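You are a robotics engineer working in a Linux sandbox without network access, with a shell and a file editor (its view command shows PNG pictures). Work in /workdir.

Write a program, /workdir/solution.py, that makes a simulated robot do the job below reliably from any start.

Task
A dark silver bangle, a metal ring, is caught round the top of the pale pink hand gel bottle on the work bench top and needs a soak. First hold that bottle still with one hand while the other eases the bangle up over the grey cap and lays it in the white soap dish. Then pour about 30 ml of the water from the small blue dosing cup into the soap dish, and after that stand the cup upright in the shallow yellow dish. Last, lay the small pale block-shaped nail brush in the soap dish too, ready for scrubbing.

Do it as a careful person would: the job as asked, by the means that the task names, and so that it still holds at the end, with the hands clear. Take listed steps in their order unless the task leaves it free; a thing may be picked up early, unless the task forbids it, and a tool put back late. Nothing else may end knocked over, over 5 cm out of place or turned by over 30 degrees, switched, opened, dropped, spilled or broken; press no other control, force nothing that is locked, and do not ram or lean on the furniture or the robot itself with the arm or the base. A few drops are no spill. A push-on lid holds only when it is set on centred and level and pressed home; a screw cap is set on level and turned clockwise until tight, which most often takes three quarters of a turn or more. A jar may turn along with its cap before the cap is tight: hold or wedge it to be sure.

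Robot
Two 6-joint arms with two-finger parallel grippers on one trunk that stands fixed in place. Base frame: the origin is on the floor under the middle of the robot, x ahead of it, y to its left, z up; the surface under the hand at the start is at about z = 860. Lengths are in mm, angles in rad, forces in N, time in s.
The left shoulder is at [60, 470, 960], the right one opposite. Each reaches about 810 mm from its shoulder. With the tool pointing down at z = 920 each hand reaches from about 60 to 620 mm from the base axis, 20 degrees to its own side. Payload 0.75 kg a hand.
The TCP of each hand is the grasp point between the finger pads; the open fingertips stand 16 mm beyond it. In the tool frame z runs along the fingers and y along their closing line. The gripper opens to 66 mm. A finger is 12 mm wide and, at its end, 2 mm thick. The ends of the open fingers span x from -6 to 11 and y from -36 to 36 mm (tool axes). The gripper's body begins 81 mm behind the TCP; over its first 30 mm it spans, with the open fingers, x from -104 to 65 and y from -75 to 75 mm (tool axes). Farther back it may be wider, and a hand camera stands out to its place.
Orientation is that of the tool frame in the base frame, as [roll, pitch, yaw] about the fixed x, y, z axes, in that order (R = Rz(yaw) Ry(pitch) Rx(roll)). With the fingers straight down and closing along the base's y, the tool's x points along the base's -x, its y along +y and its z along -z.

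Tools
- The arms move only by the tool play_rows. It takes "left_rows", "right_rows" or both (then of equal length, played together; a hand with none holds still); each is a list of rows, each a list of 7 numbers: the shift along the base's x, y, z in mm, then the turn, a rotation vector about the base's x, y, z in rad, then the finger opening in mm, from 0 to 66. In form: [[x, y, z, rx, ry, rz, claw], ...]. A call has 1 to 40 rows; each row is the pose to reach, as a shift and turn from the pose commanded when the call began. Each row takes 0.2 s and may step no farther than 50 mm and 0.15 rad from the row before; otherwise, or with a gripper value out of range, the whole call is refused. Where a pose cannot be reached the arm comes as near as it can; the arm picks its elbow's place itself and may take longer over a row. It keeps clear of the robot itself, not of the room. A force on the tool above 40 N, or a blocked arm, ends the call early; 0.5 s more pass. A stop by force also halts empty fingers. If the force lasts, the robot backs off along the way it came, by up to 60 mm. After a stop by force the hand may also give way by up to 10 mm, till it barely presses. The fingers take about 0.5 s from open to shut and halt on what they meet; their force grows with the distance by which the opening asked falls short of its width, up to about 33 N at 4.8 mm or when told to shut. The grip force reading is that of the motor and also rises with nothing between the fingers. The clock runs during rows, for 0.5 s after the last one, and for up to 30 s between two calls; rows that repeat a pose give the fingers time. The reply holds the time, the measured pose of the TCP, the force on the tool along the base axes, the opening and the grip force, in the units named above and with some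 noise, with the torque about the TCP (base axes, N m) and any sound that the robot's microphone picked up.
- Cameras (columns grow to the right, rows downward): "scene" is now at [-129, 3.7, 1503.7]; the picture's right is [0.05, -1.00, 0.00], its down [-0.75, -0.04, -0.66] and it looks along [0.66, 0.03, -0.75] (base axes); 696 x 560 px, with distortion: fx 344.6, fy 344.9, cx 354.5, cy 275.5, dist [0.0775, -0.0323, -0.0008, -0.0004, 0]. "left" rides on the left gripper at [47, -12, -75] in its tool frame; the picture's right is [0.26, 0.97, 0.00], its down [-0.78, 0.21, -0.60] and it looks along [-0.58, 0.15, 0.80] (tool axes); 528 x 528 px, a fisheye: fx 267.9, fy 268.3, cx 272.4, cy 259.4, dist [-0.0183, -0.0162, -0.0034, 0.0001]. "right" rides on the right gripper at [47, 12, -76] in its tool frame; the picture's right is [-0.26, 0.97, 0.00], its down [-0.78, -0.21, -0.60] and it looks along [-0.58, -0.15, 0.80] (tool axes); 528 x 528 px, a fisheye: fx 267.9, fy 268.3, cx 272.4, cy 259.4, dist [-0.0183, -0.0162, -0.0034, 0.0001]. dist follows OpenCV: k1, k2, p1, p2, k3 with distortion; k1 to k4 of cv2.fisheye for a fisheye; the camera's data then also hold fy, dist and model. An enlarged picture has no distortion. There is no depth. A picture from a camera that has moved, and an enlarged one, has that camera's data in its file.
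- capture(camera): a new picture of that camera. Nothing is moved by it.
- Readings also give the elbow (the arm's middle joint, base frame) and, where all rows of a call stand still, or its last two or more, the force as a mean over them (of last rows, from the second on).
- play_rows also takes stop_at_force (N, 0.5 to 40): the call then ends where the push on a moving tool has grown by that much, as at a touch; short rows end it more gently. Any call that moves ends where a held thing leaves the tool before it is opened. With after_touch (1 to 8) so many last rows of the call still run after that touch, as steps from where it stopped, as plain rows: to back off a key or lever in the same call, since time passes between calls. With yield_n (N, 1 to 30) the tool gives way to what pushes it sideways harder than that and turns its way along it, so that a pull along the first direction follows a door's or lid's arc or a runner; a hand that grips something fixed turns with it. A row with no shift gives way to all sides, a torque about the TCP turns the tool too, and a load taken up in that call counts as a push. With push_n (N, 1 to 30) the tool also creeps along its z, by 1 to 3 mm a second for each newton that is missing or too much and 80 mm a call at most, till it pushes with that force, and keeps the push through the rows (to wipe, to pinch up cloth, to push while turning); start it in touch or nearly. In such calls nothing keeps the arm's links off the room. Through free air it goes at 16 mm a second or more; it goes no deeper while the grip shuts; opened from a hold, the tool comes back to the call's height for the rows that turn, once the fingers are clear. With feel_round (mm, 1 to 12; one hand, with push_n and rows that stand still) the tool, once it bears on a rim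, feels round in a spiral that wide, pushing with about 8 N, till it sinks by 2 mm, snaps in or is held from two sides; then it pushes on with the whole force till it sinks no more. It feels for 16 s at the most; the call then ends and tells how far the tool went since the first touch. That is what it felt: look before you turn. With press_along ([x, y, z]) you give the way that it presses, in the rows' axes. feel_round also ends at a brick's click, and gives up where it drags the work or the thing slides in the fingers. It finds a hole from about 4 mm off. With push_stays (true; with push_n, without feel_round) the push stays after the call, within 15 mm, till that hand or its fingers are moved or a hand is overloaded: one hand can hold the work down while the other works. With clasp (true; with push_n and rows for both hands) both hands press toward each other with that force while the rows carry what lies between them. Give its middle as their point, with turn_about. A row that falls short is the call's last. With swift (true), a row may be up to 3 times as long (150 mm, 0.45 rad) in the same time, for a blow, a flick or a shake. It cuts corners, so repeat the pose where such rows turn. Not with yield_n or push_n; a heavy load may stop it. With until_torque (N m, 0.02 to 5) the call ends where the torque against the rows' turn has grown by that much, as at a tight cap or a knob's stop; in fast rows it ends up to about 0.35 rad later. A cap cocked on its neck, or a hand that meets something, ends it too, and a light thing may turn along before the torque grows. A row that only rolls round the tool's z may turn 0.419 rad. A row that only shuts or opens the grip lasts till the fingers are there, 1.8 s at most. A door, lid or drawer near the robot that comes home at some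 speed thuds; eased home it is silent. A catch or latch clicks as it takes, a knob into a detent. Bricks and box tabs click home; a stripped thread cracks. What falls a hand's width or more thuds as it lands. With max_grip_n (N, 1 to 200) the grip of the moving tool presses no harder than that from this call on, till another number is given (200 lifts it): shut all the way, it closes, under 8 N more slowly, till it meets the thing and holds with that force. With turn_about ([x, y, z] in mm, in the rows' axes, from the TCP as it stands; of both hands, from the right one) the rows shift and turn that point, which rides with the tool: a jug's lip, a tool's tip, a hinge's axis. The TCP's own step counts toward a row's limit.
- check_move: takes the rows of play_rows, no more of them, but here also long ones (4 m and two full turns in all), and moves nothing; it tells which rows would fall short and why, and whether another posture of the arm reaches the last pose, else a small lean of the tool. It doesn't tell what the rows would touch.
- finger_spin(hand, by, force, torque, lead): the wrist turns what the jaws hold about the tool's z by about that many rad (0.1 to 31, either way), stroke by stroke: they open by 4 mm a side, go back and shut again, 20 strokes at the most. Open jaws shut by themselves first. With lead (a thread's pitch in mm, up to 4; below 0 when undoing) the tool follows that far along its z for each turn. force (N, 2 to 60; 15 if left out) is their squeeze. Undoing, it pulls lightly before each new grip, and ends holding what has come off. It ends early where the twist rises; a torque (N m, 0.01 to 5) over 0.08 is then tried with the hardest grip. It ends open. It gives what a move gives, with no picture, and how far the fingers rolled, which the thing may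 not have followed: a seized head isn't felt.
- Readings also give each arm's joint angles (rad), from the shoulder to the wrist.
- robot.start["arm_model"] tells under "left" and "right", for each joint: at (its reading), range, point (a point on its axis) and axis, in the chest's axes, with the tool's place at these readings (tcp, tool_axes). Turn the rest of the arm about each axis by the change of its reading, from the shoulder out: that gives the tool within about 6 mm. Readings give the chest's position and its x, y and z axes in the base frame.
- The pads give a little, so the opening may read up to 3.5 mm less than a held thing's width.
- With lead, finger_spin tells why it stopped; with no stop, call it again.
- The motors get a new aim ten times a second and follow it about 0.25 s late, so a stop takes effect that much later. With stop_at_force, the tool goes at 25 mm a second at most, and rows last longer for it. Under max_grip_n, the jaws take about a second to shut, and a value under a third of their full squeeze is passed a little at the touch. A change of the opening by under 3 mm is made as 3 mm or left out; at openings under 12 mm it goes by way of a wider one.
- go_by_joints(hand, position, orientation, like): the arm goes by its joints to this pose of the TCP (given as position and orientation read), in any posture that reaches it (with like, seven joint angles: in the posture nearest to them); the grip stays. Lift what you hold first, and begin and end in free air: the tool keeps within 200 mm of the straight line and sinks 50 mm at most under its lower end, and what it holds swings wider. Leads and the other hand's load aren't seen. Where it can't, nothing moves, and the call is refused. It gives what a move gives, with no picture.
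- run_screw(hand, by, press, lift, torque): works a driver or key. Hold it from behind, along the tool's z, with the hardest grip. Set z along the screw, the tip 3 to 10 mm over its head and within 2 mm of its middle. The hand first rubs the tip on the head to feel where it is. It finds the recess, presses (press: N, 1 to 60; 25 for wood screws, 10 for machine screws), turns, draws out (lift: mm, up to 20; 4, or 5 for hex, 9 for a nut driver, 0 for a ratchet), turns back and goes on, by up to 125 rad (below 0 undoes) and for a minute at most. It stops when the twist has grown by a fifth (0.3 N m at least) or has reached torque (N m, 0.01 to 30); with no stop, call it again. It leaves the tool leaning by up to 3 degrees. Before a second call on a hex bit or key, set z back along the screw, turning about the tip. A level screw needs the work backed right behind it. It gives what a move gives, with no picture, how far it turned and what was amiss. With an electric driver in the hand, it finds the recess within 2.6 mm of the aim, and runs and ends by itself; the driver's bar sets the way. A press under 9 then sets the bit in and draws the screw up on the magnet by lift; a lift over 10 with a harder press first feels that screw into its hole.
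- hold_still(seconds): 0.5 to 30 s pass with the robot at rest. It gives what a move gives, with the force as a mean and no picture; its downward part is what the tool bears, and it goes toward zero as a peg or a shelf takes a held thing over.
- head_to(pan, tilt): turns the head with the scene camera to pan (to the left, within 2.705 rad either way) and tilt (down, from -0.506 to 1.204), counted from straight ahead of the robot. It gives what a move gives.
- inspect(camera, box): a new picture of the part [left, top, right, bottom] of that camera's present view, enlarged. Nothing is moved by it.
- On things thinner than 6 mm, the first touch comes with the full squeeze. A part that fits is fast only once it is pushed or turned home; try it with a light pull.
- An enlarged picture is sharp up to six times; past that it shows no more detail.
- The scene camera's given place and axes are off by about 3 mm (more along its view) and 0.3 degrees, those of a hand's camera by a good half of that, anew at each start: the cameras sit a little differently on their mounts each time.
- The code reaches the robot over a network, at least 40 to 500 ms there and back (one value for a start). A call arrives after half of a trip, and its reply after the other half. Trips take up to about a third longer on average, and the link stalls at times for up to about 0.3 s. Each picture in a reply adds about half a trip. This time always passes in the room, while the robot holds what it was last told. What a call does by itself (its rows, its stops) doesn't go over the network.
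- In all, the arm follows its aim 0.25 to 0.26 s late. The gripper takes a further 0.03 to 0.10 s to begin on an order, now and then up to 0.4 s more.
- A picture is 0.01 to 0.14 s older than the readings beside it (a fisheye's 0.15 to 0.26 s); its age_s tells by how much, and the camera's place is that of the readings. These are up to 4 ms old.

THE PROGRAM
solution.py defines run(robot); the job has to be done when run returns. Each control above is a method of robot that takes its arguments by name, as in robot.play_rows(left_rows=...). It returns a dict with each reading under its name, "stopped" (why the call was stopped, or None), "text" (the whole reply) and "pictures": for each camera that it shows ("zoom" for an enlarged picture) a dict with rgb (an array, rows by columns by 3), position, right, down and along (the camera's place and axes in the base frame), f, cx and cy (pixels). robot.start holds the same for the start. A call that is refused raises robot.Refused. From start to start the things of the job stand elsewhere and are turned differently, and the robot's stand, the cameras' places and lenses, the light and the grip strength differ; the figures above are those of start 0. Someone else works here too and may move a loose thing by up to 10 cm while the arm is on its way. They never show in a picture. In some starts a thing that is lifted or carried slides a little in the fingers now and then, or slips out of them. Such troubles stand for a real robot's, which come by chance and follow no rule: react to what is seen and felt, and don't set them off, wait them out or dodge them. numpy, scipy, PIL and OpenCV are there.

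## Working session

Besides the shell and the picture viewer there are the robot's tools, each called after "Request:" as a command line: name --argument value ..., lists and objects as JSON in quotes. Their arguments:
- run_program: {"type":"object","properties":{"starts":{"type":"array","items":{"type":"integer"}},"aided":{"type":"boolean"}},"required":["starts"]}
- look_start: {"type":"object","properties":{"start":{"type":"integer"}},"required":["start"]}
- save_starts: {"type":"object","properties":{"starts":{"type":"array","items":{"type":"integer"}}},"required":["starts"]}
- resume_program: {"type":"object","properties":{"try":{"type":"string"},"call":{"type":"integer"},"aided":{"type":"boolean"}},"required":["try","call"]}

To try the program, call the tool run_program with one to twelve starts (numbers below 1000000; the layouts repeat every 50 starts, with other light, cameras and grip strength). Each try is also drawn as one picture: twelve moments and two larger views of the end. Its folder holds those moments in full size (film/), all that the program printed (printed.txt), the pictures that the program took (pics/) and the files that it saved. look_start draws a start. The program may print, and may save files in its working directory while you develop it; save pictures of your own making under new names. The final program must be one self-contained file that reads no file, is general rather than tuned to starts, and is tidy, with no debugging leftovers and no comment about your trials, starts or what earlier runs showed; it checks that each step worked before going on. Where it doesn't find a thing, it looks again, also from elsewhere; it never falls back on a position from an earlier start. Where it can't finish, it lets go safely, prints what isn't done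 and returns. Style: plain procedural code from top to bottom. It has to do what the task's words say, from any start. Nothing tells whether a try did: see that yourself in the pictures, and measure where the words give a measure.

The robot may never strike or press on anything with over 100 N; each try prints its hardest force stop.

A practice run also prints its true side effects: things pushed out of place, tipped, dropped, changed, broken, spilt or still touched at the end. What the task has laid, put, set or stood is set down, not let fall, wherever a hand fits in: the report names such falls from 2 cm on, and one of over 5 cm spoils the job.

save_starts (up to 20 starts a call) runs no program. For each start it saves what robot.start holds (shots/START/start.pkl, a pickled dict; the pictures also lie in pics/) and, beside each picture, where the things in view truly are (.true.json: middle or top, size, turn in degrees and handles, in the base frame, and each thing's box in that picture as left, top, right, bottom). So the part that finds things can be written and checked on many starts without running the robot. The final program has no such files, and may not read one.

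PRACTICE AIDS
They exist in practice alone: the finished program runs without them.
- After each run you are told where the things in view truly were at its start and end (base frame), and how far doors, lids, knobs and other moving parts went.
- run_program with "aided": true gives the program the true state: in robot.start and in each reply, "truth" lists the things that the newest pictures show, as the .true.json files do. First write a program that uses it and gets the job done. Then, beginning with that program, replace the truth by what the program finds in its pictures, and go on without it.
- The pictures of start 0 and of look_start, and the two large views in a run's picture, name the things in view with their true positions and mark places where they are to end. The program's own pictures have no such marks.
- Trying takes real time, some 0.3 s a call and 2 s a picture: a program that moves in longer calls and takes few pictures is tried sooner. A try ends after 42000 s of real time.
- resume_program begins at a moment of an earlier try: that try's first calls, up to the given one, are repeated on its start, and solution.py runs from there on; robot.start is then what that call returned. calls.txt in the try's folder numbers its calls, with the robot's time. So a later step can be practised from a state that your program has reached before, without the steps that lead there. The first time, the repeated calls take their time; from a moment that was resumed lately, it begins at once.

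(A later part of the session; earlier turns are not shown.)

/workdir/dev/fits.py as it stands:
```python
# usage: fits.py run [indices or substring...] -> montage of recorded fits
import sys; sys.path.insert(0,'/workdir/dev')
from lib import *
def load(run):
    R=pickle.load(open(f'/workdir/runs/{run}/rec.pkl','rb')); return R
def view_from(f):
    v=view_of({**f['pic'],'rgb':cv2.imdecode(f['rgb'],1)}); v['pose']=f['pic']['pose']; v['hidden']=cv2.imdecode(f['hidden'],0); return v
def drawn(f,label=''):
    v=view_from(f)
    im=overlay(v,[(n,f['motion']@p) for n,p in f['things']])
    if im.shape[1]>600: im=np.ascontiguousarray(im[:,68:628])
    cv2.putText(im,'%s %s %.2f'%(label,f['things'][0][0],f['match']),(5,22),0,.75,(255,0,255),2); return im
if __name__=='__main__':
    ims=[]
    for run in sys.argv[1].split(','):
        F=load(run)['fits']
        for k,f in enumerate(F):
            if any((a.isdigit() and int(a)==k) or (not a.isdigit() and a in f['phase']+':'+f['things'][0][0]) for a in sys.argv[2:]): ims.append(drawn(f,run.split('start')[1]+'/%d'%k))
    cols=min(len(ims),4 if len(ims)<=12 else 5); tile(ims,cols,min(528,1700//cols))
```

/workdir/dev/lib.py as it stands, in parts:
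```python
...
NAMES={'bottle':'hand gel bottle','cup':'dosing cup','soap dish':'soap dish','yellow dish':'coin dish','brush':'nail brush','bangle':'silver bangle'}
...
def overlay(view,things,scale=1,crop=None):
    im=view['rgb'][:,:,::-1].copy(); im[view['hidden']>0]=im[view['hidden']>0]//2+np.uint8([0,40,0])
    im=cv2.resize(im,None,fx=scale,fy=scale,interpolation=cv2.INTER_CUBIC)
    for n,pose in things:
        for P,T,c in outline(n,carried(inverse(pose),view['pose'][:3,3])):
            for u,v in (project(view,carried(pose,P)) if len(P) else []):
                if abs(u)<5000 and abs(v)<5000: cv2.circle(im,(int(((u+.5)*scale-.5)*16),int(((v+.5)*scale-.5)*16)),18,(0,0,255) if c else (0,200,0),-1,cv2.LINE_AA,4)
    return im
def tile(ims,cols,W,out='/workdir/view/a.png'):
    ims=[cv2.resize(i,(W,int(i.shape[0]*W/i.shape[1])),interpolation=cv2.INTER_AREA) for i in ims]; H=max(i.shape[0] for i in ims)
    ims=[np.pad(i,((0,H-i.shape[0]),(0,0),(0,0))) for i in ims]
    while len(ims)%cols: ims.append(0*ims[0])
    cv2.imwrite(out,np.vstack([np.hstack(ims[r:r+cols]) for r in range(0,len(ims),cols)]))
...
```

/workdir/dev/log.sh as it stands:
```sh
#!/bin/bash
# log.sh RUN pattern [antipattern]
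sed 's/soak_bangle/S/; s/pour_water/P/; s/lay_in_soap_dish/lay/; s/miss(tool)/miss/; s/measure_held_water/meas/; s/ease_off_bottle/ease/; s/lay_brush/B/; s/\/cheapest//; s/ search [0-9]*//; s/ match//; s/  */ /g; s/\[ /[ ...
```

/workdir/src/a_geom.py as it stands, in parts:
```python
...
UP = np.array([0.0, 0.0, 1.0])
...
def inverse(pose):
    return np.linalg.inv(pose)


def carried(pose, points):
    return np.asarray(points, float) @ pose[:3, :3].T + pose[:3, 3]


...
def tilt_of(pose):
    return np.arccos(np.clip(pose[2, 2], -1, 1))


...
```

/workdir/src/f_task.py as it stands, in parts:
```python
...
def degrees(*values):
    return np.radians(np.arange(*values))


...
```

View /workdir/view/a.png

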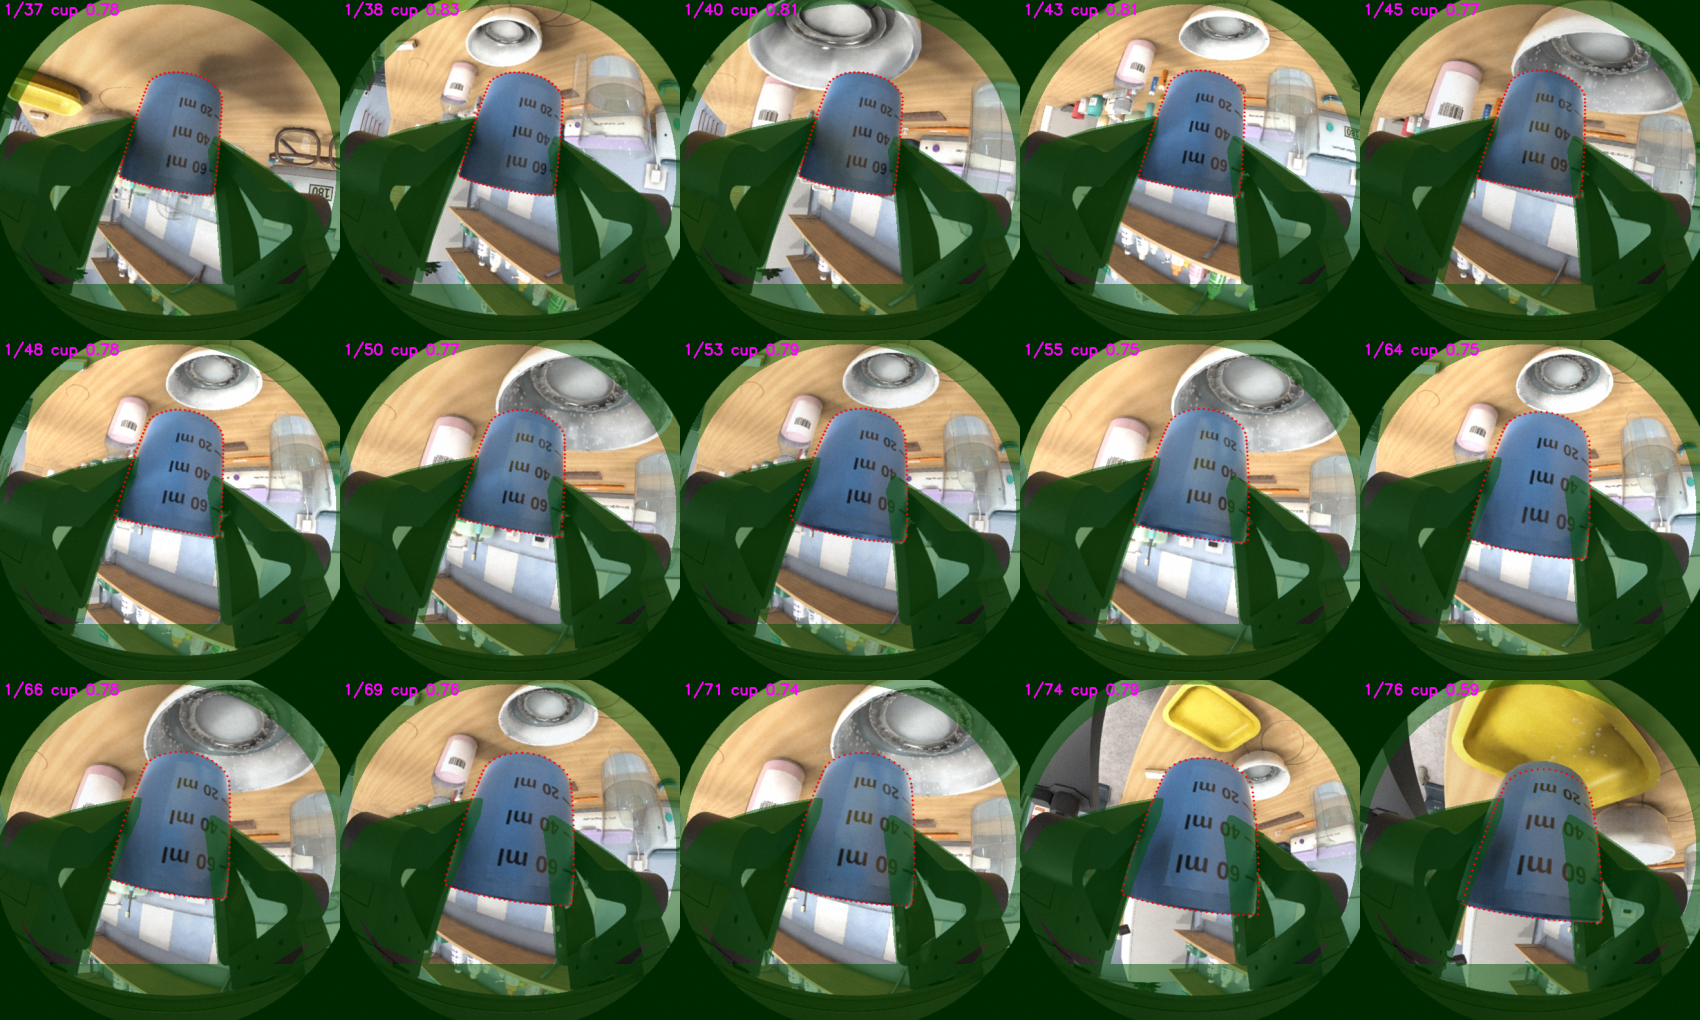

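```bash
cd /workdir && dev/log.sh 010_start1 'P/|stand_cup|WATER' 'survey/|plan.*rise|plan.*lookout|look soap|rise|travel' | cut -c1-130; python - <<'E'
import pickle
R=pickle.load(open('/workdir/runs/010_start1/rec.pkl','rb'))
print(len(R['truth']))
for t,c,tr in R['truth']:
    th=tr['things'] if isinstance(tr,dict) else tr
    for x in th:
        if 'cup' in x['name']:
            print(round(t,1),c,{k:v for k,v in x.items() if k not in('box','name')}); break
    else: continue
    if c>52: break
E
```

```text
 85.5 #56 WATER 44.4 tilt 0.0
 85.5 #56 plan P/take_cup l cost 0.3 az -53 lean 50
 95.0 #58 FIT 35 P/take_cup/look cup 0.63 d [4.2 -5.5 -11.4] rot [-3.1 -3.9 0. ]
 99.2 #59 move P/take_cup l to [443.8 235.8 73.4] miss [0.9 -0.7 -4.4] 0.2deg w 66.1 F [1.1 -2.1 5.5]
 99.2 #60 FIT 36 P/take_cup/look cup 0.65 d [0.8 15.9 3.7] rot [3.9 3.6 -0. ]
101.3 #61 move P/take_cup/settle l to [443.8 235.8 73.4] miss [1.1 0.1 0.4] 0.2deg w 66.1 F [-0.1 -0.1 -8.6]
103.4 #62 move P/take_cup l to [469. 202. 38.] miss [2. -0.3 -0.9] 0.4deg w 66.1 F [-11.3 6.4 4.2]
105.6 #63 CLAW P/take_cup/take/grip l 0.0 12 -> 48.1 grip 9.6
107.5 #64 move P/take_cup l to [469.2 202.5 68.2] miss [3.1 -2.3 2.9] 0.7deg w 48.1 F [-0.1 -2.1 -8.1]
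107.5 #65 FIT 37 P/take_cup/check_load cup 0.78 d [-0.2 0.1 2.4] rot [0.6 3.3 -0.4]
107.5 #65 plan P/pour/pouring l cost 0.1 az -57 lean 54
113.5 #68 FIT 38 P/pour/look/check_load cup 0.83 d [0. 0.3 -0.2] rot [-0.6 -0.4 -0.1]
117.4 #69 move P/pour l to [525.9 21.5 103.7] miss [5.9 -2.6 1.8] 0.3deg w 48.1 F [-12.3 10.2 2.1]
117.4 #70 FIT 40 P/pour/look/check_load cup 0.81 d [-0. -0.1 0.2] rot [0.9 0.3 0.7]
117.4 #70 plan P/pour/pouring l cost 0.1 az -37 lean 53
120.9 #71 move P/pour/settle l to [482.7 -20.3 103.5] miss [1.3 2.2 1.8] 0.8deg w 48.1 F [-8.1 14.7 1.5]
124.2 #72 move P/pour l to [484.5 -18.9 101.4] miss [-1. -0.7 -1.4] 1.6deg w 48.1 F [-6.7 11.8 2.1]
127.9 #73 move P/pour l to [484.4 -18.8 102.3] miss [0.1 1.5 0.7] 0.8deg w 48.1 F [0.5 -2.6 1. ]
133.7 #74 move P/pour l to [484.5 -18.9 101.4] miss [0.6 -1.4 -0.4] 0.6deg w 48.1 F [8.7 -11.7 -5.1]
133.7 #74 move P/pour l to [484.5 -18.9 101.4] miss [0.6 -1.4 -0.4] 0.6deg w 48.1 F [8.7 -11.7 -5.1]
138.3 #75 move P/pour l to [484.5 -18.9 101.4] miss [3.2 0.9 0.5] 2.7deg w 47.3 F [3.6 -3. -7.5]
145.6 #79 FIT 42 P/meas cup 0.90 d [-5.2 3. 3.7] rot [-8.8 -1.6 -3.7]
145.6 #79 WATER 21.2 tilt 26.4
149.5 #80 move P/meas l to [290. 150. 200.] miss [1. -0.1 0.7] 0.5deg w 46.6 F [-11.1 4.5 -6.1]
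149.5 #80 plan P/pour/pouring l cost 0.1 az -37 lean 53
154.4 #82 FIT 43 P/pour/look/check_load cup 0.81 d [1.5 0.6 -3.2] rot [-0.5 -3.6 -0.9]
158.5 #83 move P/pour l to [485.5 -19.9 103.5] miss [6.8 0.9 1.7] 0.2deg w 46.6 F [-8.9 13.5 2.8]
158.5 #84 FIT 45 P/pour/look/check_load cup 0.77 d [0.2 -0.1 -1.7] rot [-0.3 -2.5 0.1]
158.5 #84 plan P/pour/pouring l cost 0.0 az -47 lean 47
161.3 #85 move P/pour/settle l to [488.9 -21. 101.5] miss [1. -0.7 1.5] 0.6deg w 46.6 F [-14.1 14.6 -1.8]
166.1 #86 move P/pour l to [488.7 -21.8 99.8] miss [-3.3 1.3 -0.2] 2.5deg w 46.6 F [-10.7 13.7 -2.3]
171.7 #87 move P/pour l to [488.7 -21.8 99.8] miss [2.1 0.2 0.2] 0.6deg w 46.6 F [12.5 -13.7 -1.7]
176.7 #88 move P/pour l to [488.7 -21.8 99.8] miss [-0.2 -0.9 -4.1] 3.2deg w 46.6 F [-5.3 4.6 -7.6]
183.4 #92 FIT 47 P/meas cup 0.89 d [-9.2 -5.4 -1.3] rot [-2.3 0.4 0.2]
183.4 #92 WATER 20.5 tilt 21.4
187.2 #93 move P/meas l to [290. 150. 200.] miss [1.1 -0.5 1. ] 0.5deg w 46.6 F [-10.1 5.9 -5.8]
187.2 #93 plan P/pour/pouring l cost 0.0 az -47 lean 47
191.5 #95 FIT 48 P/pour/look/check_load cup 0.78 d [0.1 -1.1 -0.4] rot [-0. -1.1 0.2]
195.2 #96 move P/pour l to [489.1 -21. 101.5] miss [4.4 -0.9 0.8] 0.5deg w 46.6 F [-11.4 14.1 -1.4]
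195.2 #97 FIT 50 P/pour/look/check_load cup 0.77 d [0.1 0.9 0.3] rot [-0.9 -0.6 -0.6]
195.2 #97 plan P/pour/pouring l cost 0.0 az -47 lean 46
197.2 #98 move P/pour/settle l to [491. -21. 101.2] miss [0.6 0.1 0.4] 0.3deg w 46.6 F [-12.9 16.5 -2.6]
202.2 #99 move P/pour l to [490.9 -20.8 100.5] miss [-2.8 -0.5 1. ] 2.7deg w 46.6 F [-12.9 17.4 -2.3]
207.8 #100 move P/pour l to [490.9 -20.8 100.5] miss [1.8 1.4 0.6] 0.9deg w 46.6 F [14.1 -16.2 -1.1]
213.0 #101 move P/pour l to [490.9 -20.8 100.5] miss [-9.5 -0.7 -8.7] 2.6deg w 46.6 F [-8.2 8.3 -4.3]
219.7 #105 FIT 52 P/meas cup 0.87 d [-5.9 -6. 0.1] rot [1.7 -0.2 -1.2]
219.7 #105 WATER 20.1 tilt 20.3
223.8 #106 move P/meas l to [290. 150. 200.] miss [2.3 -1.3 0.2] 0.3deg w 46.6 F [-8.1 4.9 -7.2]
223.8 #106 plan P/pour/pouring l cost 0.0 az -47 lean 46
228.5 #108 FIT 53 P/pour/look/check_load cup 0.79 d [1.6 -0.5 -4.2] rot [-1.3 -6.8 -0.1]
232.3 #109 move P/pour l to [491.1 -21. 101.2] miss [6. 2. 1.2] 0.5deg w 44.8 F [-11.7 13.2 -0.1]
232.3 #110 FIT 55 P/pour/look/check_load cup 0.75 d [-0.2 0.6 -0.8] rot [2.1 2.5 0.2]
232.3 #110 plan P/pour/pouring l cost 0.0 az -47 lean 41
234.5 #111 move P/pour/settle l to [498.8 -22.4 97.7] miss [0.1 -0.6 0.8] 0.2deg w 44.8 F [-15.5 17.2 -3. ]
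239.9 #112 move P/pour l to [498.7 -23.1 97. ] miss [-2.2 0.3 -0.3] 3.0deg w 44.8 F [-14.3 17.7 -3.4]
245.9 #113 move P/pour l to [498.7 -23.1 97. ] miss [2.6 1.2 0.7] 0.8deg w 43.4 F [12.6 -15.1 -2.4]
251.7 #114 move P/pour l to [498.7 -23.1 97. ] miss [-11.2 1. -12.2] 2.5deg w 43.4 F [-10.8 12.1 -5.5]
269.0 #122 FIT 63 P/meas cup 0.87 d [-7.5 -1.3 5.8] rot [1.5 -0.3 1.5]
269.0 #122 WATER 17.3 tilt 20.5
272.9 #123 move P/meas l to [290. 150. 200.] miss [0.9 1.5 0.8] 0.3deg w 43.4 F [-10.7 7. -5.9]
272.9 #123 plan P/pour/pouring l cost 0.0 az -47 lean 41
277.1 #125 FIT 64 P/pour/look/check_load cup 0.75 d [-1.3 -0.6 -7. ] rot [-0.3 3. 0. ]
280.9 #126 move P/pour l to [498.7 -22.1 97.7] miss [5.6 0.5 -0.3] 0.4deg w 43.4 F [-12.4 16.4 -0.4]
280.9 #127 FIT 66 P/pour/look/check_load cup 0.78 d [-0. -0. 0.2] rot [-0.4 0.4 -0.5]
280.9 #127 plan P/pour/pouring l cost 0.0 az -47 lean 45
283.1 #128 move P/pour/settle l to [497.7 -26.7 92.5] miss [1.4 -0.3 0.5] 0.2deg w 43.4 F [3.9 -3.8 6.8]
288.3 #129 move P/pour l to [497.1 -26.4 91.2] miss [1.2 3.3 1.5] 3.3deg w 43.4 F [-12.6 15.7 -2.4]
293.5 #130 move P/pour l to [497.1 -26.4 91.2] miss [-0.1 -4.9 -0.2] 1.3deg w 43.4 F [15.1 -18.3 -0.5]
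298.9 #131 move P/pour l to [497.1 -26.4 91.2] miss [0.6 0.6 -4.7] 3.6deg w 43.4 F [-3.1 2.7 -6.8]
305.8 #135 FIT 68 P/meas cup 0.89 d [-6. -5.3 3.2] rot [-0.4 -0.7 -2.1]
305.8 #135 WATER 17.3 tilt 21.5
309.8 #136 move P/meas l to [290. 150. 200.] miss [0.9 0.3 0. ] 0.2deg w 41.9 F [-9.5 6.2 -6.6]
309.8 #136 plan P/pour/pouring l cost 0.0 az -47 lean 45
314.0 #138 FIT 69 P/pour/look/check_load cup 0.76 d [0.3 0.3 -4.2] rot [-0. -3.4 -0.2]
318.1 #139 move P/pour l to [497.7 -26.7 92.5] miss [5.8 1.4 0.2] 0.5deg w 41.9 F [-11.5 15.8 0.3]
318.1 #140 FIT 71 P/pour/look/check_load cup 0.74 d [0.1 0.2 -0.2] rot [-0.6 -0.2 -0.8]
318.1 #140 plan P/pour/pouring l cost 0.0 az -47 lean 41
320.2 #141 move P/pour/settle l to [504.3 -28.2 88.6] miss [0.3 -1.4 0.3] 0.5deg w 41.9 F [-16.1 17.6 -2.2]
325.8 #142 move P/pour l to [503.3 -29.1 88.1] miss [-2.7 -0.2 1.3] 3.5deg w 41.9 F [-15.8 19.7 -3.6]
331.1 #143 move P/pour l to [503.3 -29.1 88.1] miss [2. 0.8 0.6] 0.7deg w 41.9 F [15.8 -19.4 -1.6]
336.9 #144 move P/pour l to [503.3 -29.1 88.1] miss [-9.7 -0.2 -13.7] 3.3deg w 41.9 F [-12.3 12.8 -4.9]
343.9 #148 FIT 73 P/meas cup 0.84 d [-3.1 -6.8 -1. ] rot [-0.6 -1.2 1.5]
343.9 #148 WATER 16.5 tilt 21.6
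347.8 #149 move P/meas l to [290. 150. 200.] miss [0.1 2.1 0. ] 0.5deg w 41.0 F [-9.7 6.5 -6.7]
347.8 #149 plan stand_cup l cost 0.2 az -73 lean 41
350.2 #151 FIT 74 stand_cup/look/check_load cup 0.79 d [-1.1 0.5 -4.5] rot [-2.5 -5. -2.4]
350.2 #151 FIT 75 stand_cup/look yellow dish 0.97 d [-2.5 -3.6 3.9] rot [-1.8 1.3 -1.9]
354.5 #152 move stand_cup l to [373.2 38. 63.2] miss [4.5 -0.8 -0.9] 0.5deg w 40.3 F [-9.5 11. 1.4]
354.5 #153 FIT 76 stand_cup/look/check_load cup 0.59 d [-3.4 1.4 -2.6] rot [-0.2 -5.7 -0.5]
354.5 #153 FIT 77 stand_cup/look yellow dish 0.94 d [3.4 4. -1.7] rot [-0.2 0. -0.1]
357.9 #154 move stand_cup l to [371.2 38.4 16.9] miss [-2.4 -1.1 -3.9] 1.0deg w 40.3 F [-5.2 7.5 6.8]
359.3 #155 move stand_cup/settle l to [371.2 38.4 16.9] miss [-3.5 -0.3 -2.6] 0.5deg w 40.3 F [-10. 11.5 7.6]
360.6 #156 move stand_cup/settle l to [371.2 38.4 16.9] miss [-3.5 -0.1 -2.6] 0.4deg w 40.3 F [0. -2. 12.5]
362.0 #157 move stand_cup/settle l to [371.2 38.4 16.9] miss [-3.4 0.1 -2.5] 0.5deg w 40.3 F [3.2 -6.2 19. ]
363.4 #158 move stand_cup/settle l to [371.2 38.4 16.9] miss [-3.1 0.3 -2.4] 0.6deg w 40.3 F [-2.6 -0.9 15.4]
365.4 #159 CLAW stand_cup/release l 66.0 None -> 65.3 grip 0.0
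367.1 #160 move stand_cup/release l to [363.1 63.6 68.6] miss [17.1 1.6 12.6] 1.4deg w 66.1 F [10.2 -12.1 -5.2]
191
1.4 1 {'centre': [465.0, 212.0, 888.0], 'size': [52.0, 51.0, 55.0], 'yaw': -172.0, 'tilt': 0, 'foot_top_z': [860.0, 915.0]}
4.9 2 {'centre': [465.0, 212.0, 888.0], 'size': [52.0, 51.0, 55.0], 'yaw': -172.0, 'tilt': 0, 'foot_top_z': [860.0, 915.0]}
8.5 3 {'centre': [465.0, 212.0, 888.0], 'size': [52.0, 51.0, 55.0], 'yaw': -172.0, 'tilt': 0, 'foot_top_z': [860.0, 915.0]}
8.5 4 {'centre': [465.0, 212.0, 888.0], 'size': [52.0, 51.0, 55.0], 'yaw': -172.0, 'tilt': 0, 'foot_top_z': [860.0, 915.0]}
8.5 5 {'centre': [465.0, 212.0, 888.0], 'size': [52.0, 51.0, 55.0], 'yaw': -172.0, 'tilt': 0, 'foot_top_z': [860.0, 915.0]}
8.5 6 {'centre': [465.0, 212.0, 888.0], 'size': [52.0, 51.0, 55.0], 'yaw': -172.0, 'tilt': 0, 'foot_top_z': [860.0, 915.0]}
8.5 7 {'centre': [465.0, 212.0, 888.0], 'size': [52.0, 51.0, 55.0], 'yaw': -172.0, 'tilt': 0, 'foot_top_z': [860.0, 915.0]}
8.5 8 {'centre': [465.0, 212.0, 888.0], 'size': [52.0, 51.0, 55.0], 'yaw': -172.0, 'tilt': 0, 'foot_top_z': [860.0, 915.0]}
8.5 9 {'centre': [465.0, 212.0, 888.0], 'size': [52.0, 51.0, 55.0], 'yaw': -172.0, 'tilt': 0, 'foot_top_z': [860.0, 915.0]}
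8.5 10 {'centre': [465.0, 212.0, 888.0], 'size': [52.0, 51.0, 55.0], 'yaw': -172.0, 'tilt': 0, 'foot_top_z': [860.0, 915.0]}
17.4 11 {'centre': [465.0, 212.0, 888.0], 'size': [52.0, 51.0, 55.0], 'yaw': -172.0, 'tilt': 0, 'foot_top_z': [860.0, 915.0]}
17.4 12 {'centre': [465.0, 212.0, 888.0], 'size': [52.0, 51.0, 55.0], 'yaw': -172.0, 'tilt': 0, 'foot_top_z': [860.0, 915.0]}
21.3 13 {'centre': [465.0, 212.0, 888.0], 'size': [52.0, 51.0, 55.0], 'yaw': -172.0, 'tilt': 0, 'foot_top_z': [860.0, 915.0]}
21.3 14 {'centre': [465.0, 212.0, 888.0], 'size': [52.0, 51.0, 55.0], 'yaw': -172.0, 'tilt': 0, 'foot_top_z': [860.0, 915.0]}
23.3 15 {'centre': [465.0, 212.0, 888.0], 'size': [52.0, 51.0, 55.0], 'yaw': -172.0, 'tilt': 0, 'foot_top_z': [860.0, 915.0]}
25.5 16 {'centre': [465.0, 212.0, 888.0], 'size': [52.0, 51.0, 55.0], 'yaw': -172.0, 'tilt': 0, 'foot_top_z': [860.0, 915.0]}
26.9 17 {'centre': [465.0, 212.0, 888.0], 'size': [52.0, 51.0, 55.0], 'yaw': -172.0, 'tilt': 0, 'foot_top_z': [860.0, 915.0]}
28.6 18 {'centre': [465.0, 212.0, 888.0], 'size': [52.0, 51.0, 55.0], 'yaw': -172.0, 'tilt': 0, 'foot_top_z': [860.0, 915.0]}
32.5 19 {'centre': [465.0, 212.0, 888.0], 'size': [52.0, 51.0, 55.0], 'yaw': -172.0, 'tilt': 0, 'foot_top_z': [860.0, 915.0]}
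36.6 20 {'centre': [465.0, 212.0, 888.0], 'size': [52.0, 51.0, 55.0], 'yaw': -172.0, 'tilt': 0, 'foot_top_z': [860.0, 915.0]}
36.6 21 {'centre': [465.0, 212.0, 888.0], 'size': [52.0, 51.0, 55.0], 'yaw': -172.0, 'tilt': 0, 'foot_top_z': [860.0, 915.0]}
39.5 22 {'centre': [465.0, 212.0, 888.0], 'size': [52.0, 51.0, 55.0], 'yaw': -172.0, 'tilt': 0, 'foot_top_z': [860.0, 915.0]}
39.5 23 {'centre': [465.0, 212.0, 888.0], 'size': [52.0, 51.0, 55.0], 'yaw': -172.0, 'tilt': 0, 'foot_top_z': [860.0, 915.0]}
42.2 24 {'centre': [465.0, 212.0, 888.0], 'size': [52.0, 51.0, 55.0], 'yaw': -172.0, 'tilt': 0, 'foot_top_z': [860.0, 915.0]}
42.2 25 {'centre': [465.0, 212.0, 888.0], 'size': [52.0, 51.0, 55.0], 'yaw': -172.0, 'tilt': 0, 'foot_top_z': [860.0, 915.0]}
44.2 26 {'centre': [465.0, 212.0, 888.0], 'size': [52.0, 51.0, 55.0], 'yaw': -172.0, 'tilt': 0, 'foot_top_z': [860.0, 915.0]}
45.5 27 {'centre': [465.0, 212.0, 888.0], 'size': [52.0, 51.0, 55.0], 'yaw': -172.0, 'tilt': 0, 'foot_top_z': [860.0, 915.0]}
48.5 28 {'centre': [465.0, 212.0, 888.0], 'size': [52.0, 51.0, 55.0], 'yaw': -172.0, 'tilt': 0, 'foot_top_z': [860.0, 915.0]}
48.5 29 {'centre': [465.0, 212.0, 888.0], 'size': [52.0, 51.0, 55.0], 'yaw': -172.0, 'tilt': 0, 'foot_top_z': [860.0, 915.0]}
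50.6 30 {'centre': [465.0, 212.0, 888.0], 'size': [52.0, 51.0, 55.0], 'yaw': -172.0, 'tilt': 0, 'foot_top_z': [860.0, 915.0]}
53.0 31 {'centre': [465.0, 212.0, 888.0], 'size': [52.0, 51.0, 55.0], 'yaw': -172.0, 'tilt': 0, 'foot_top_z': [860.0, 915.0]}
53.0 32 {'centre': [465.0, 212.0, 888.0], 'size': [52.0, 51.0, 55.0], 'yaw': -172.0, 'tilt': 0, 'foot_top_z': [860.0, 915.0]}
56.2 33 {'centre': [465.0, 212.0, 888.0], 'size': [52.0, 51.0, 55.0], 'yaw': -172.0, 'tilt': 0, 'foot_top_z': [860.0, 915.0]}
56.2 34 {'centre': [465.0, 212.0, 888.0], 'size': [52.0, 51.0, 55.0], 'yaw': -172.0, 'tilt': 0, 'foot_top_z': [860.0, 915.0]}
59.3 35 {'centre': [465.0, 212.0, 888.0], 'size': [52.0, 51.0, 55.0], 'yaw': -172.0, 'tilt': 0, 'foot_top_z': [860.0, 915.0]}
59.3 36 {'centre': [465.0, 212.0, 888.0], 'size': [52.0, 51.0, 55.0], 'yaw': -172.0, 'tilt': 0, 'foot_top_z': [860.0, 915.0]}
62.2 37 {'centre': [465.0, 212.0, 888.0], 'size': [52.0, 51.0, 55.0], 'yaw': -172.0, 'tilt': 0, 'foot_top_z': [860.0, 915.0]}
63.6 38 {'centre': [465.0, 212.0, 888.0], 'size': [52.0, 51.0, 55.0], 'yaw': -172.0, 'tilt': 0, 'foot_top_z': [860.0, 915.0]}
64.8 39 {'centre': [465.0, 212.0, 888.0], 'size': [52.0, 51.0, 55.0], 'yaw': -172.0, 'tilt': 0, 'foot_top_z': [860.0, 915.0]}
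66.5 40 {'centre': [465.0, 212.0, 888.0], 'size': [52.0, 51.0, 55.0], 'yaw': -172.0, 'tilt': 0, 'foot_top_z': [860.0, 915.0]}
67.7 41 {'centre': [465.0, 212.0, 888.0], 'size': [52.0, 51.0, 55.0], 'yaw': -172.0, 'tilt': 0, 'foot_top_z': [860.0, 915.0]}
69.4 42 {'centre': [465.0, 212.0, 888.0], 'size': [52.0, 51.0, 55.0], 'yaw': -172.0, 'tilt': 0, 'foot_top_z': [860.0, 915.0]}
71.2 43 {'centre': [465.0, 212.0, 888.0], 'size': [52.0, 51.0, 55.0], 'yaw': -172.0, 'tilt': 0, 'foot_top_z': [860.0, 915.0]}
75.0 44 {'centre': [465.0, 212.0, 888.0], 'size': [52.0, 51.0, 55.0], 'yaw': -172.0, 'tilt': 0, 'foot_top_z': [860.0, 915.0]}
79.2 45 {'centre': [465.0, 212.0, 888.0], 'size': [52.0, 51.0, 55.0], 'yaw': -172.0, 'tilt': 0, 'foot_top_z': [860.0, 915.0]}
80.9 46 {'centre': [465.0, 212.0, 888.0], 'size': [52.0, 51.0, 55.0], 'yaw': -172.0, 'tilt': 0, 'foot_top_z': [860.0, 915.0]}
85.5 47 {'centre': [465.0, 212.0, 888.0], 'size': [52.0, 51.0, 55.0], 'yaw': -172.0, 'tilt': 0, 'foot_top_z': [860.0, 915.0]}
85.5 48 {'centre': [465.0, 212.0, 888.0], 'size': [52.0, 51.0, 55.0], 'yaw': -172.0, 'tilt': 0, 'foot_top_z': [860.0, 915.0]}
85.5 49 {'centre': [465.0, 212.0, 888.0], 'size': [52.0, 51.0, 55.0], 'yaw': -172.0, 'tilt': 0, 'foot_top_z': [860.0, 915.0]}
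85.5 50 {'centre': [465.0, 212.0, 888.0], 'size': [52.0, 51.0, 55.0], 'yaw': -172.0, 'tilt': 0, 'foot_top_z': [860.0, 915.0]}
85.5 51 {'centre': [465.0, 212.0, 888.0], 'size': [52.0, 51.0, 55.0], 'yaw': -172.0, 'tilt': 0, 'foot_top_z': [860.0, 915.0]}
85.5 52 {'centre': [465.0, 212.0, 888.0], 'size': [52.0, 51.0, 55.0], 'yaw': -172.0, 'tilt': 0, 'foot_top_z': [860.0, 915.0]}
85.5 53 {'centre': [465.0, 212.0, 888.0], 'size': [52.0, 51.0, 55.0], 'yaw': -172.0, 'tilt': 0, 'foot_top_z': [860.0, 915.0]}
```

```bash
cd /workdir && cat > dev/cuphold.py <<'E'
import sys; sys.path.insert(0,'/workdir/dev')
from fits import *
def cases(runs,name='cup'):
    for run in runs:
        R=load(run); F=R['fits']
        for k,f in enumerate(F):
            if 'check_load' in f['phase'] and f['things'][0][0]==name:
                tr=min(R['truth'],key=lambda x:abs(x[0]-f['t']))[2]; tr=tr['things'] if isinstance(tr,dict) else tr
                t=[x for x in tr if x['name']==NAMES[name]]
                nxt=F[k+1] if 'look' in f['phase'] else None
                tool=(nxt['motion'] is not None and inverse(nxt['motion'])@nxt['pic']['pose']@inverse(f['pic']['pose'])) if nxt else None
                yield run,k,f,(t[0] if t else None),tool
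if __name__=='__main__':
    for run,k,f,t,tool in cases(sys.argv[1].split(',')):
        h=f['motion']@f['things'][0][1]
        s='%s %d t%.0f m%.2f centre(tool) %s pitch %.1f'%(run[4:],k,f['t'],f['match'],carried(h,27.4*UP).round(1),np.degrees(np.arctan2(-h[0,2],-h[2,2])))
        if tool is not None and t: s+=' | true c(tool) %s tilt est %.0f true %d lean %.1f'%(carried(inverse(tool),t['centre']).round(1),np.degrees(tilt_of(tool@h)),t['tilt'],np.degrees(np.arccos(-tool[2,2])))
        print(s)
E
python dev/cuphold.py 010_start0,010_start1,010_start2,010_start13; for s in 2 13; do grep -E 'move pour|move stand' runs/010_start$s/log.txt | sed -E 's/^ *([0-9.]+).* w ([0-9.]+) .*/\1:\2/' | awk -F: '$2!=p{printf "%s ",$0; p=$2} END{print ""}'; done
```

```text
start0 33 t101 m0.79 centre(tool) [ 8.  -0.1  6.7] pitch 51.2
start0 34 t108 m0.81 centre(tool) [ 8.6 -0.7  4.6] pitch 42.0 | true c(tool) [5.2 3.7 4. ] tilt est 10 true 3 lean 51.5
start0 36 t112 m0.82 centre(tool) [ 8.7 -0.2  4.5] pitch 42.2 | true c(tool) [ 7.2 -0.4  4.2] tilt est 8 true 2 lean 50.2
start0 39 t150 m0.80 centre(tool) [ 8.7 -0.9  4.5] pitch 42.0 | true c(tool) [7.7 0.5 3.5] tilt est 1 true 7 lean 42.6
start0 41 t154 m0.72 centre(tool) [ 8.7 -0.2  4.2] pitch 42.6 | true c(tool) [10.  -0.6  4.2] tilt est 2 true 7 lean 40.9
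start1 37 t108 m0.78 centre(tool) [ 8.  -0.4  9.5] pitch 53.5
start1 38 t114 m0.83 centre(tool) [ 8.  -0.   9.2] pitch 53.1 | true c(tool) [13.1 -0.4  0.8] tilt est 2 true 2 lean 51.2
start1 40 t117 m0.81 centre(tool) [ 8.  -0.1  9.5] pitch 53.5 | true c(tool) [12.6 -1.1  0.3] tilt est 0 true 5 lean 53.1
start1 43 t154 m0.81 centre(tool) [9.4 0.5 6.3] pitch 49.8 | true c(tool) [16.7  2.3 -2.3] tilt est 5 true 9 lean 54.3
start1 45 t158 m0.77 centre(tool) [9.6 0.4 4.6] pitch 47.3 | true c(tool) [15.   3.5 -1.8] tilt est 6 true 8 lean 52.9
start1 48 t192 m0.78 centre(tool) [ 9.8 -0.7  4.1] pitch 46.3 | true c(tool) [14.5 -2.9 -2. ] tilt est 1 true 2 lean 46.9
start1 50 t195 m0.77 centre(tool) [9.9 0.2 4.4] pitch 45.7 | true c(tool) [14.1  0.7 -0.2] tilt est 1 true 1 lean 47.0
start1 53 t228 m0.79 centre(tool) [11.5 -0.2  0.2] pitch 38.9 | true c(tool) [15.1 -4.2 -7.7] tilt est 7 true 4 lean 45.5
start1 55 t232 m0.75 centre(tool) [11.2  0.3 -0.7] pitch 41.4 | true c(tool) [17.2  1.8 -6.1] tilt est 3 true 4 lean 44.2
start1 64 t277 m0.75 centre(tool) [ 9.9 -0.2 -7.7] pitch 44.4 | true c(tool) [ 12.8  -4.4 -14.2] tilt est 3 true 3 lean 41.5
start1 66 t281 m0.78 centre(tool) [ 9.9 -0.2 -7.4] pitch 44.8 | true c(tool) [ 13.5  -0.5 -10.8] tilt est 3 true 3 lean 41.4
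start1 69 t314 m0.76 centre(tool) [ 10.2   0.  -11.7] pitch 41.4 | true c(tool) [ 11.7  -5.  -18.4] tilt est 3 true 5 lean 44.7
start1 71 t318 m0.74 centre(tool) [ 10.2   0.2 -11.9] pitch 41.2 | true c(tool) [ 13.7   0.2 -14.8] tilt est 3 true 5 lean 43.6
start1 74 t350 m0.79 centre(tool) [  9.1   0.7 -16.4] pitch 36.1 | true c(tool) [ 13.5   0.8 -22.3] tilt est 4 true 4 lean 39.5
start1 76 t354 m0.59 centre(tool) [  5.7   2.1 -19. ] pitch 30.4 | true c(tool) [ 13.9   0.5 -26.1] tilt est 10 true 11 lean 40.7
start2 35 t89 m0.76 centre(tool) [7.3 0.5 9. ] pitch 49.8
start2 36 t94 m0.78 centre(tool) [7.3 0.4 8.9] pitch 49.8 | true c(tool) [  3.4 -10.3  11.1] tilt est 2 true 1 lean 48.5
start2 38 t98 m0.70 centre(tool) [7.3 0.1 9.1] pitch 50.0 | true c(tool) [ 2.1 -4.6 13.5] tilt est 1 true 2 lean 49.3
start2 41 t135 m0.83 centre(tool) [ 7.3 -0.6  9.1] pitch 50.1 | true c(tool) [ 9.1 -6.3  6.7] tilt est 1 true 4 lean 49.6
start2 43 t139 m0.78 centre(tool) [ 7.3 -1.   9.1] pitch 49.9 | true c(tool) [ 7.1 -3.6  9.2] tilt est 1 true 3 lean 49.7
start2 46 t171 m0.84 centre(tool) [ 7.5 -0.7  8.8] pitch 49.7 | true c(tool) [ 8.5 -7.   6.9] tilt est 1 true 3 lean 49.7
start2 48 t175 m0.82 centre(tool) [ 7.5 -0.3  9.3] pitch 50.6 | true c(tool) [ 7.4 -3.   8.4] tilt est 1 true 3 lean 50.1
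start2 51 t206 m0.80 centre(tool) [ 7.5 -0.8  8.8] pitch 49.7 | true c(tool) [ 7.7 -7.1  6.7] tilt est 1 true 3 lean 49.9
start2 53 t210 m0.79 centre(tool) [ 7.5 -0.3  9.1] pitch 50.4 | true c(tool) [ 7.5 -3.2  7.6] tilt est 1 true 3 lean 51.3
start2 62 t245 m0.78 centre(tool) [7.6 0.4 8.7] pitch 49.8 | true c(tool) [ 0.9  0.6 12. ] tilt est 1 true 0 lean 48.3
start2 64 t249 m0.77 centre(tool) [7.7 0.4 9. ] pitch 50.5 | true c(tool) [ 2.5 -1.5 13.4] tilt est 1 true 1 lean 49.2
start13 33 t96 m0.79 centre(tool) [ 9.4 -0.1  5. ] pitch 43.6
start13 34 t104 m0.81 centre(tool) [ 9.5 -0.2  5. ] pitch 43.4 | true c(tool) [ 8.9 -5.3  4.4] tilt est 4 true 11 lean 40.2
start13 36 t107 m0.79 centre(tool) [ 9.6 -0.1  5.4] pitch 42.3 | true c(tool) [12.4 -3.6  5.7] tilt est 2 true 8 lean 41.5
start13 45 t144 m0.79 centre(tool) [ 9.8 -0.4  3.6] pitch 42.0 | true c(tool) [ 9.2 -6.9  5.1] tilt est 0 true 10 lean 41.8
start13 47 t148 m0.80 centre(tool) [8.8 0.  7. ] pitch 54.9 | true c(tool) [10.1 -3.4  7.1] tilt est 14 true 9 lean 41.1
start13 50 t182 m0.84 centre(tool) [ 8.9 -0.2  6.4] pitch 53.9 | true c(tool) [12.4 -0.7  4.7] tilt est 2 true 6 lean 54.3
start13 52 t186 m0.76 centre(tool) [ 8.9 -0.1  6.4] pitch 53.8 | true c(tool) [ 7.9 -0.2  4.8] tilt est 2 true 5 lean 55.6
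start13 55 t217 m0.86 centre(tool) [9.  0.1 6.1] pitch 53.3 | true c(tool) [14.4 -3.1  4.2] tilt est 2 true 2 lean 51.3
start13 57 t221 m0.80 centre(tool) [9.  0.1 6.2] pitch 53.4 | true c(tool) [10.9 -1.8  4.4] tilt est 1 true 3 lean 52.5
start13 60 t251 m0.86 centre(tool) [9.1 0.1 6.2] pitch 53.5 | true c(tool) [15.6 -2.6  4.6] tilt est 2 true 2 lean 51.4
start13 62 t255 m0.83 centre(tool) [9.1 0.  6.2] pitch 53.5 | true c(tool) [11.9 -1.6  3.8] tilt est 1 true 3 lean 52.6
start13 69 t295 m0.80 centre(tool) [9.2 0.1 6.9] pitch 54.5 | true c(tool) [6.9 2.5 7. ] tilt est 4 true 7 lean 57.8
start13 71 t299 m0.78 centre(tool) [9.2 0.1 6.4] pitch 54.1 | true c(tool) [7.9 1.6 6.8] tilt est 1 true 3 lean 54.7
80.0:66.1 89.4:48.1 114.5:47.9 254.9:65.9 
84.3:65.9 96.0:47.0 162.4:46.9 304.4:65.9 
```

```bash
cd /workdir && cat > dev/t8.py <<'E'
import sys; sys.path.insert(0,'/workdir/dev')
from fits import *
ims=[]
for run,ks in (('010_start0',(33,34)),('010_start13',(34,50)),('010_start1',(38,74))):
    F=load(run)['fits']
    for k in ks:
        f=F[k]; v=view_from(f); v['hidden'][:]=0
        v['rgb']=np.uint8(255*(v['rgb']/255.)**0.6)
        im=overlay(v,[('cup',f['motion']@f['things'][0][1])],2)[160:760,300:860]
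        ims.append(im)
tile(ims,3,560)
E
python dev/t8.py
```

```text
(no output)
```

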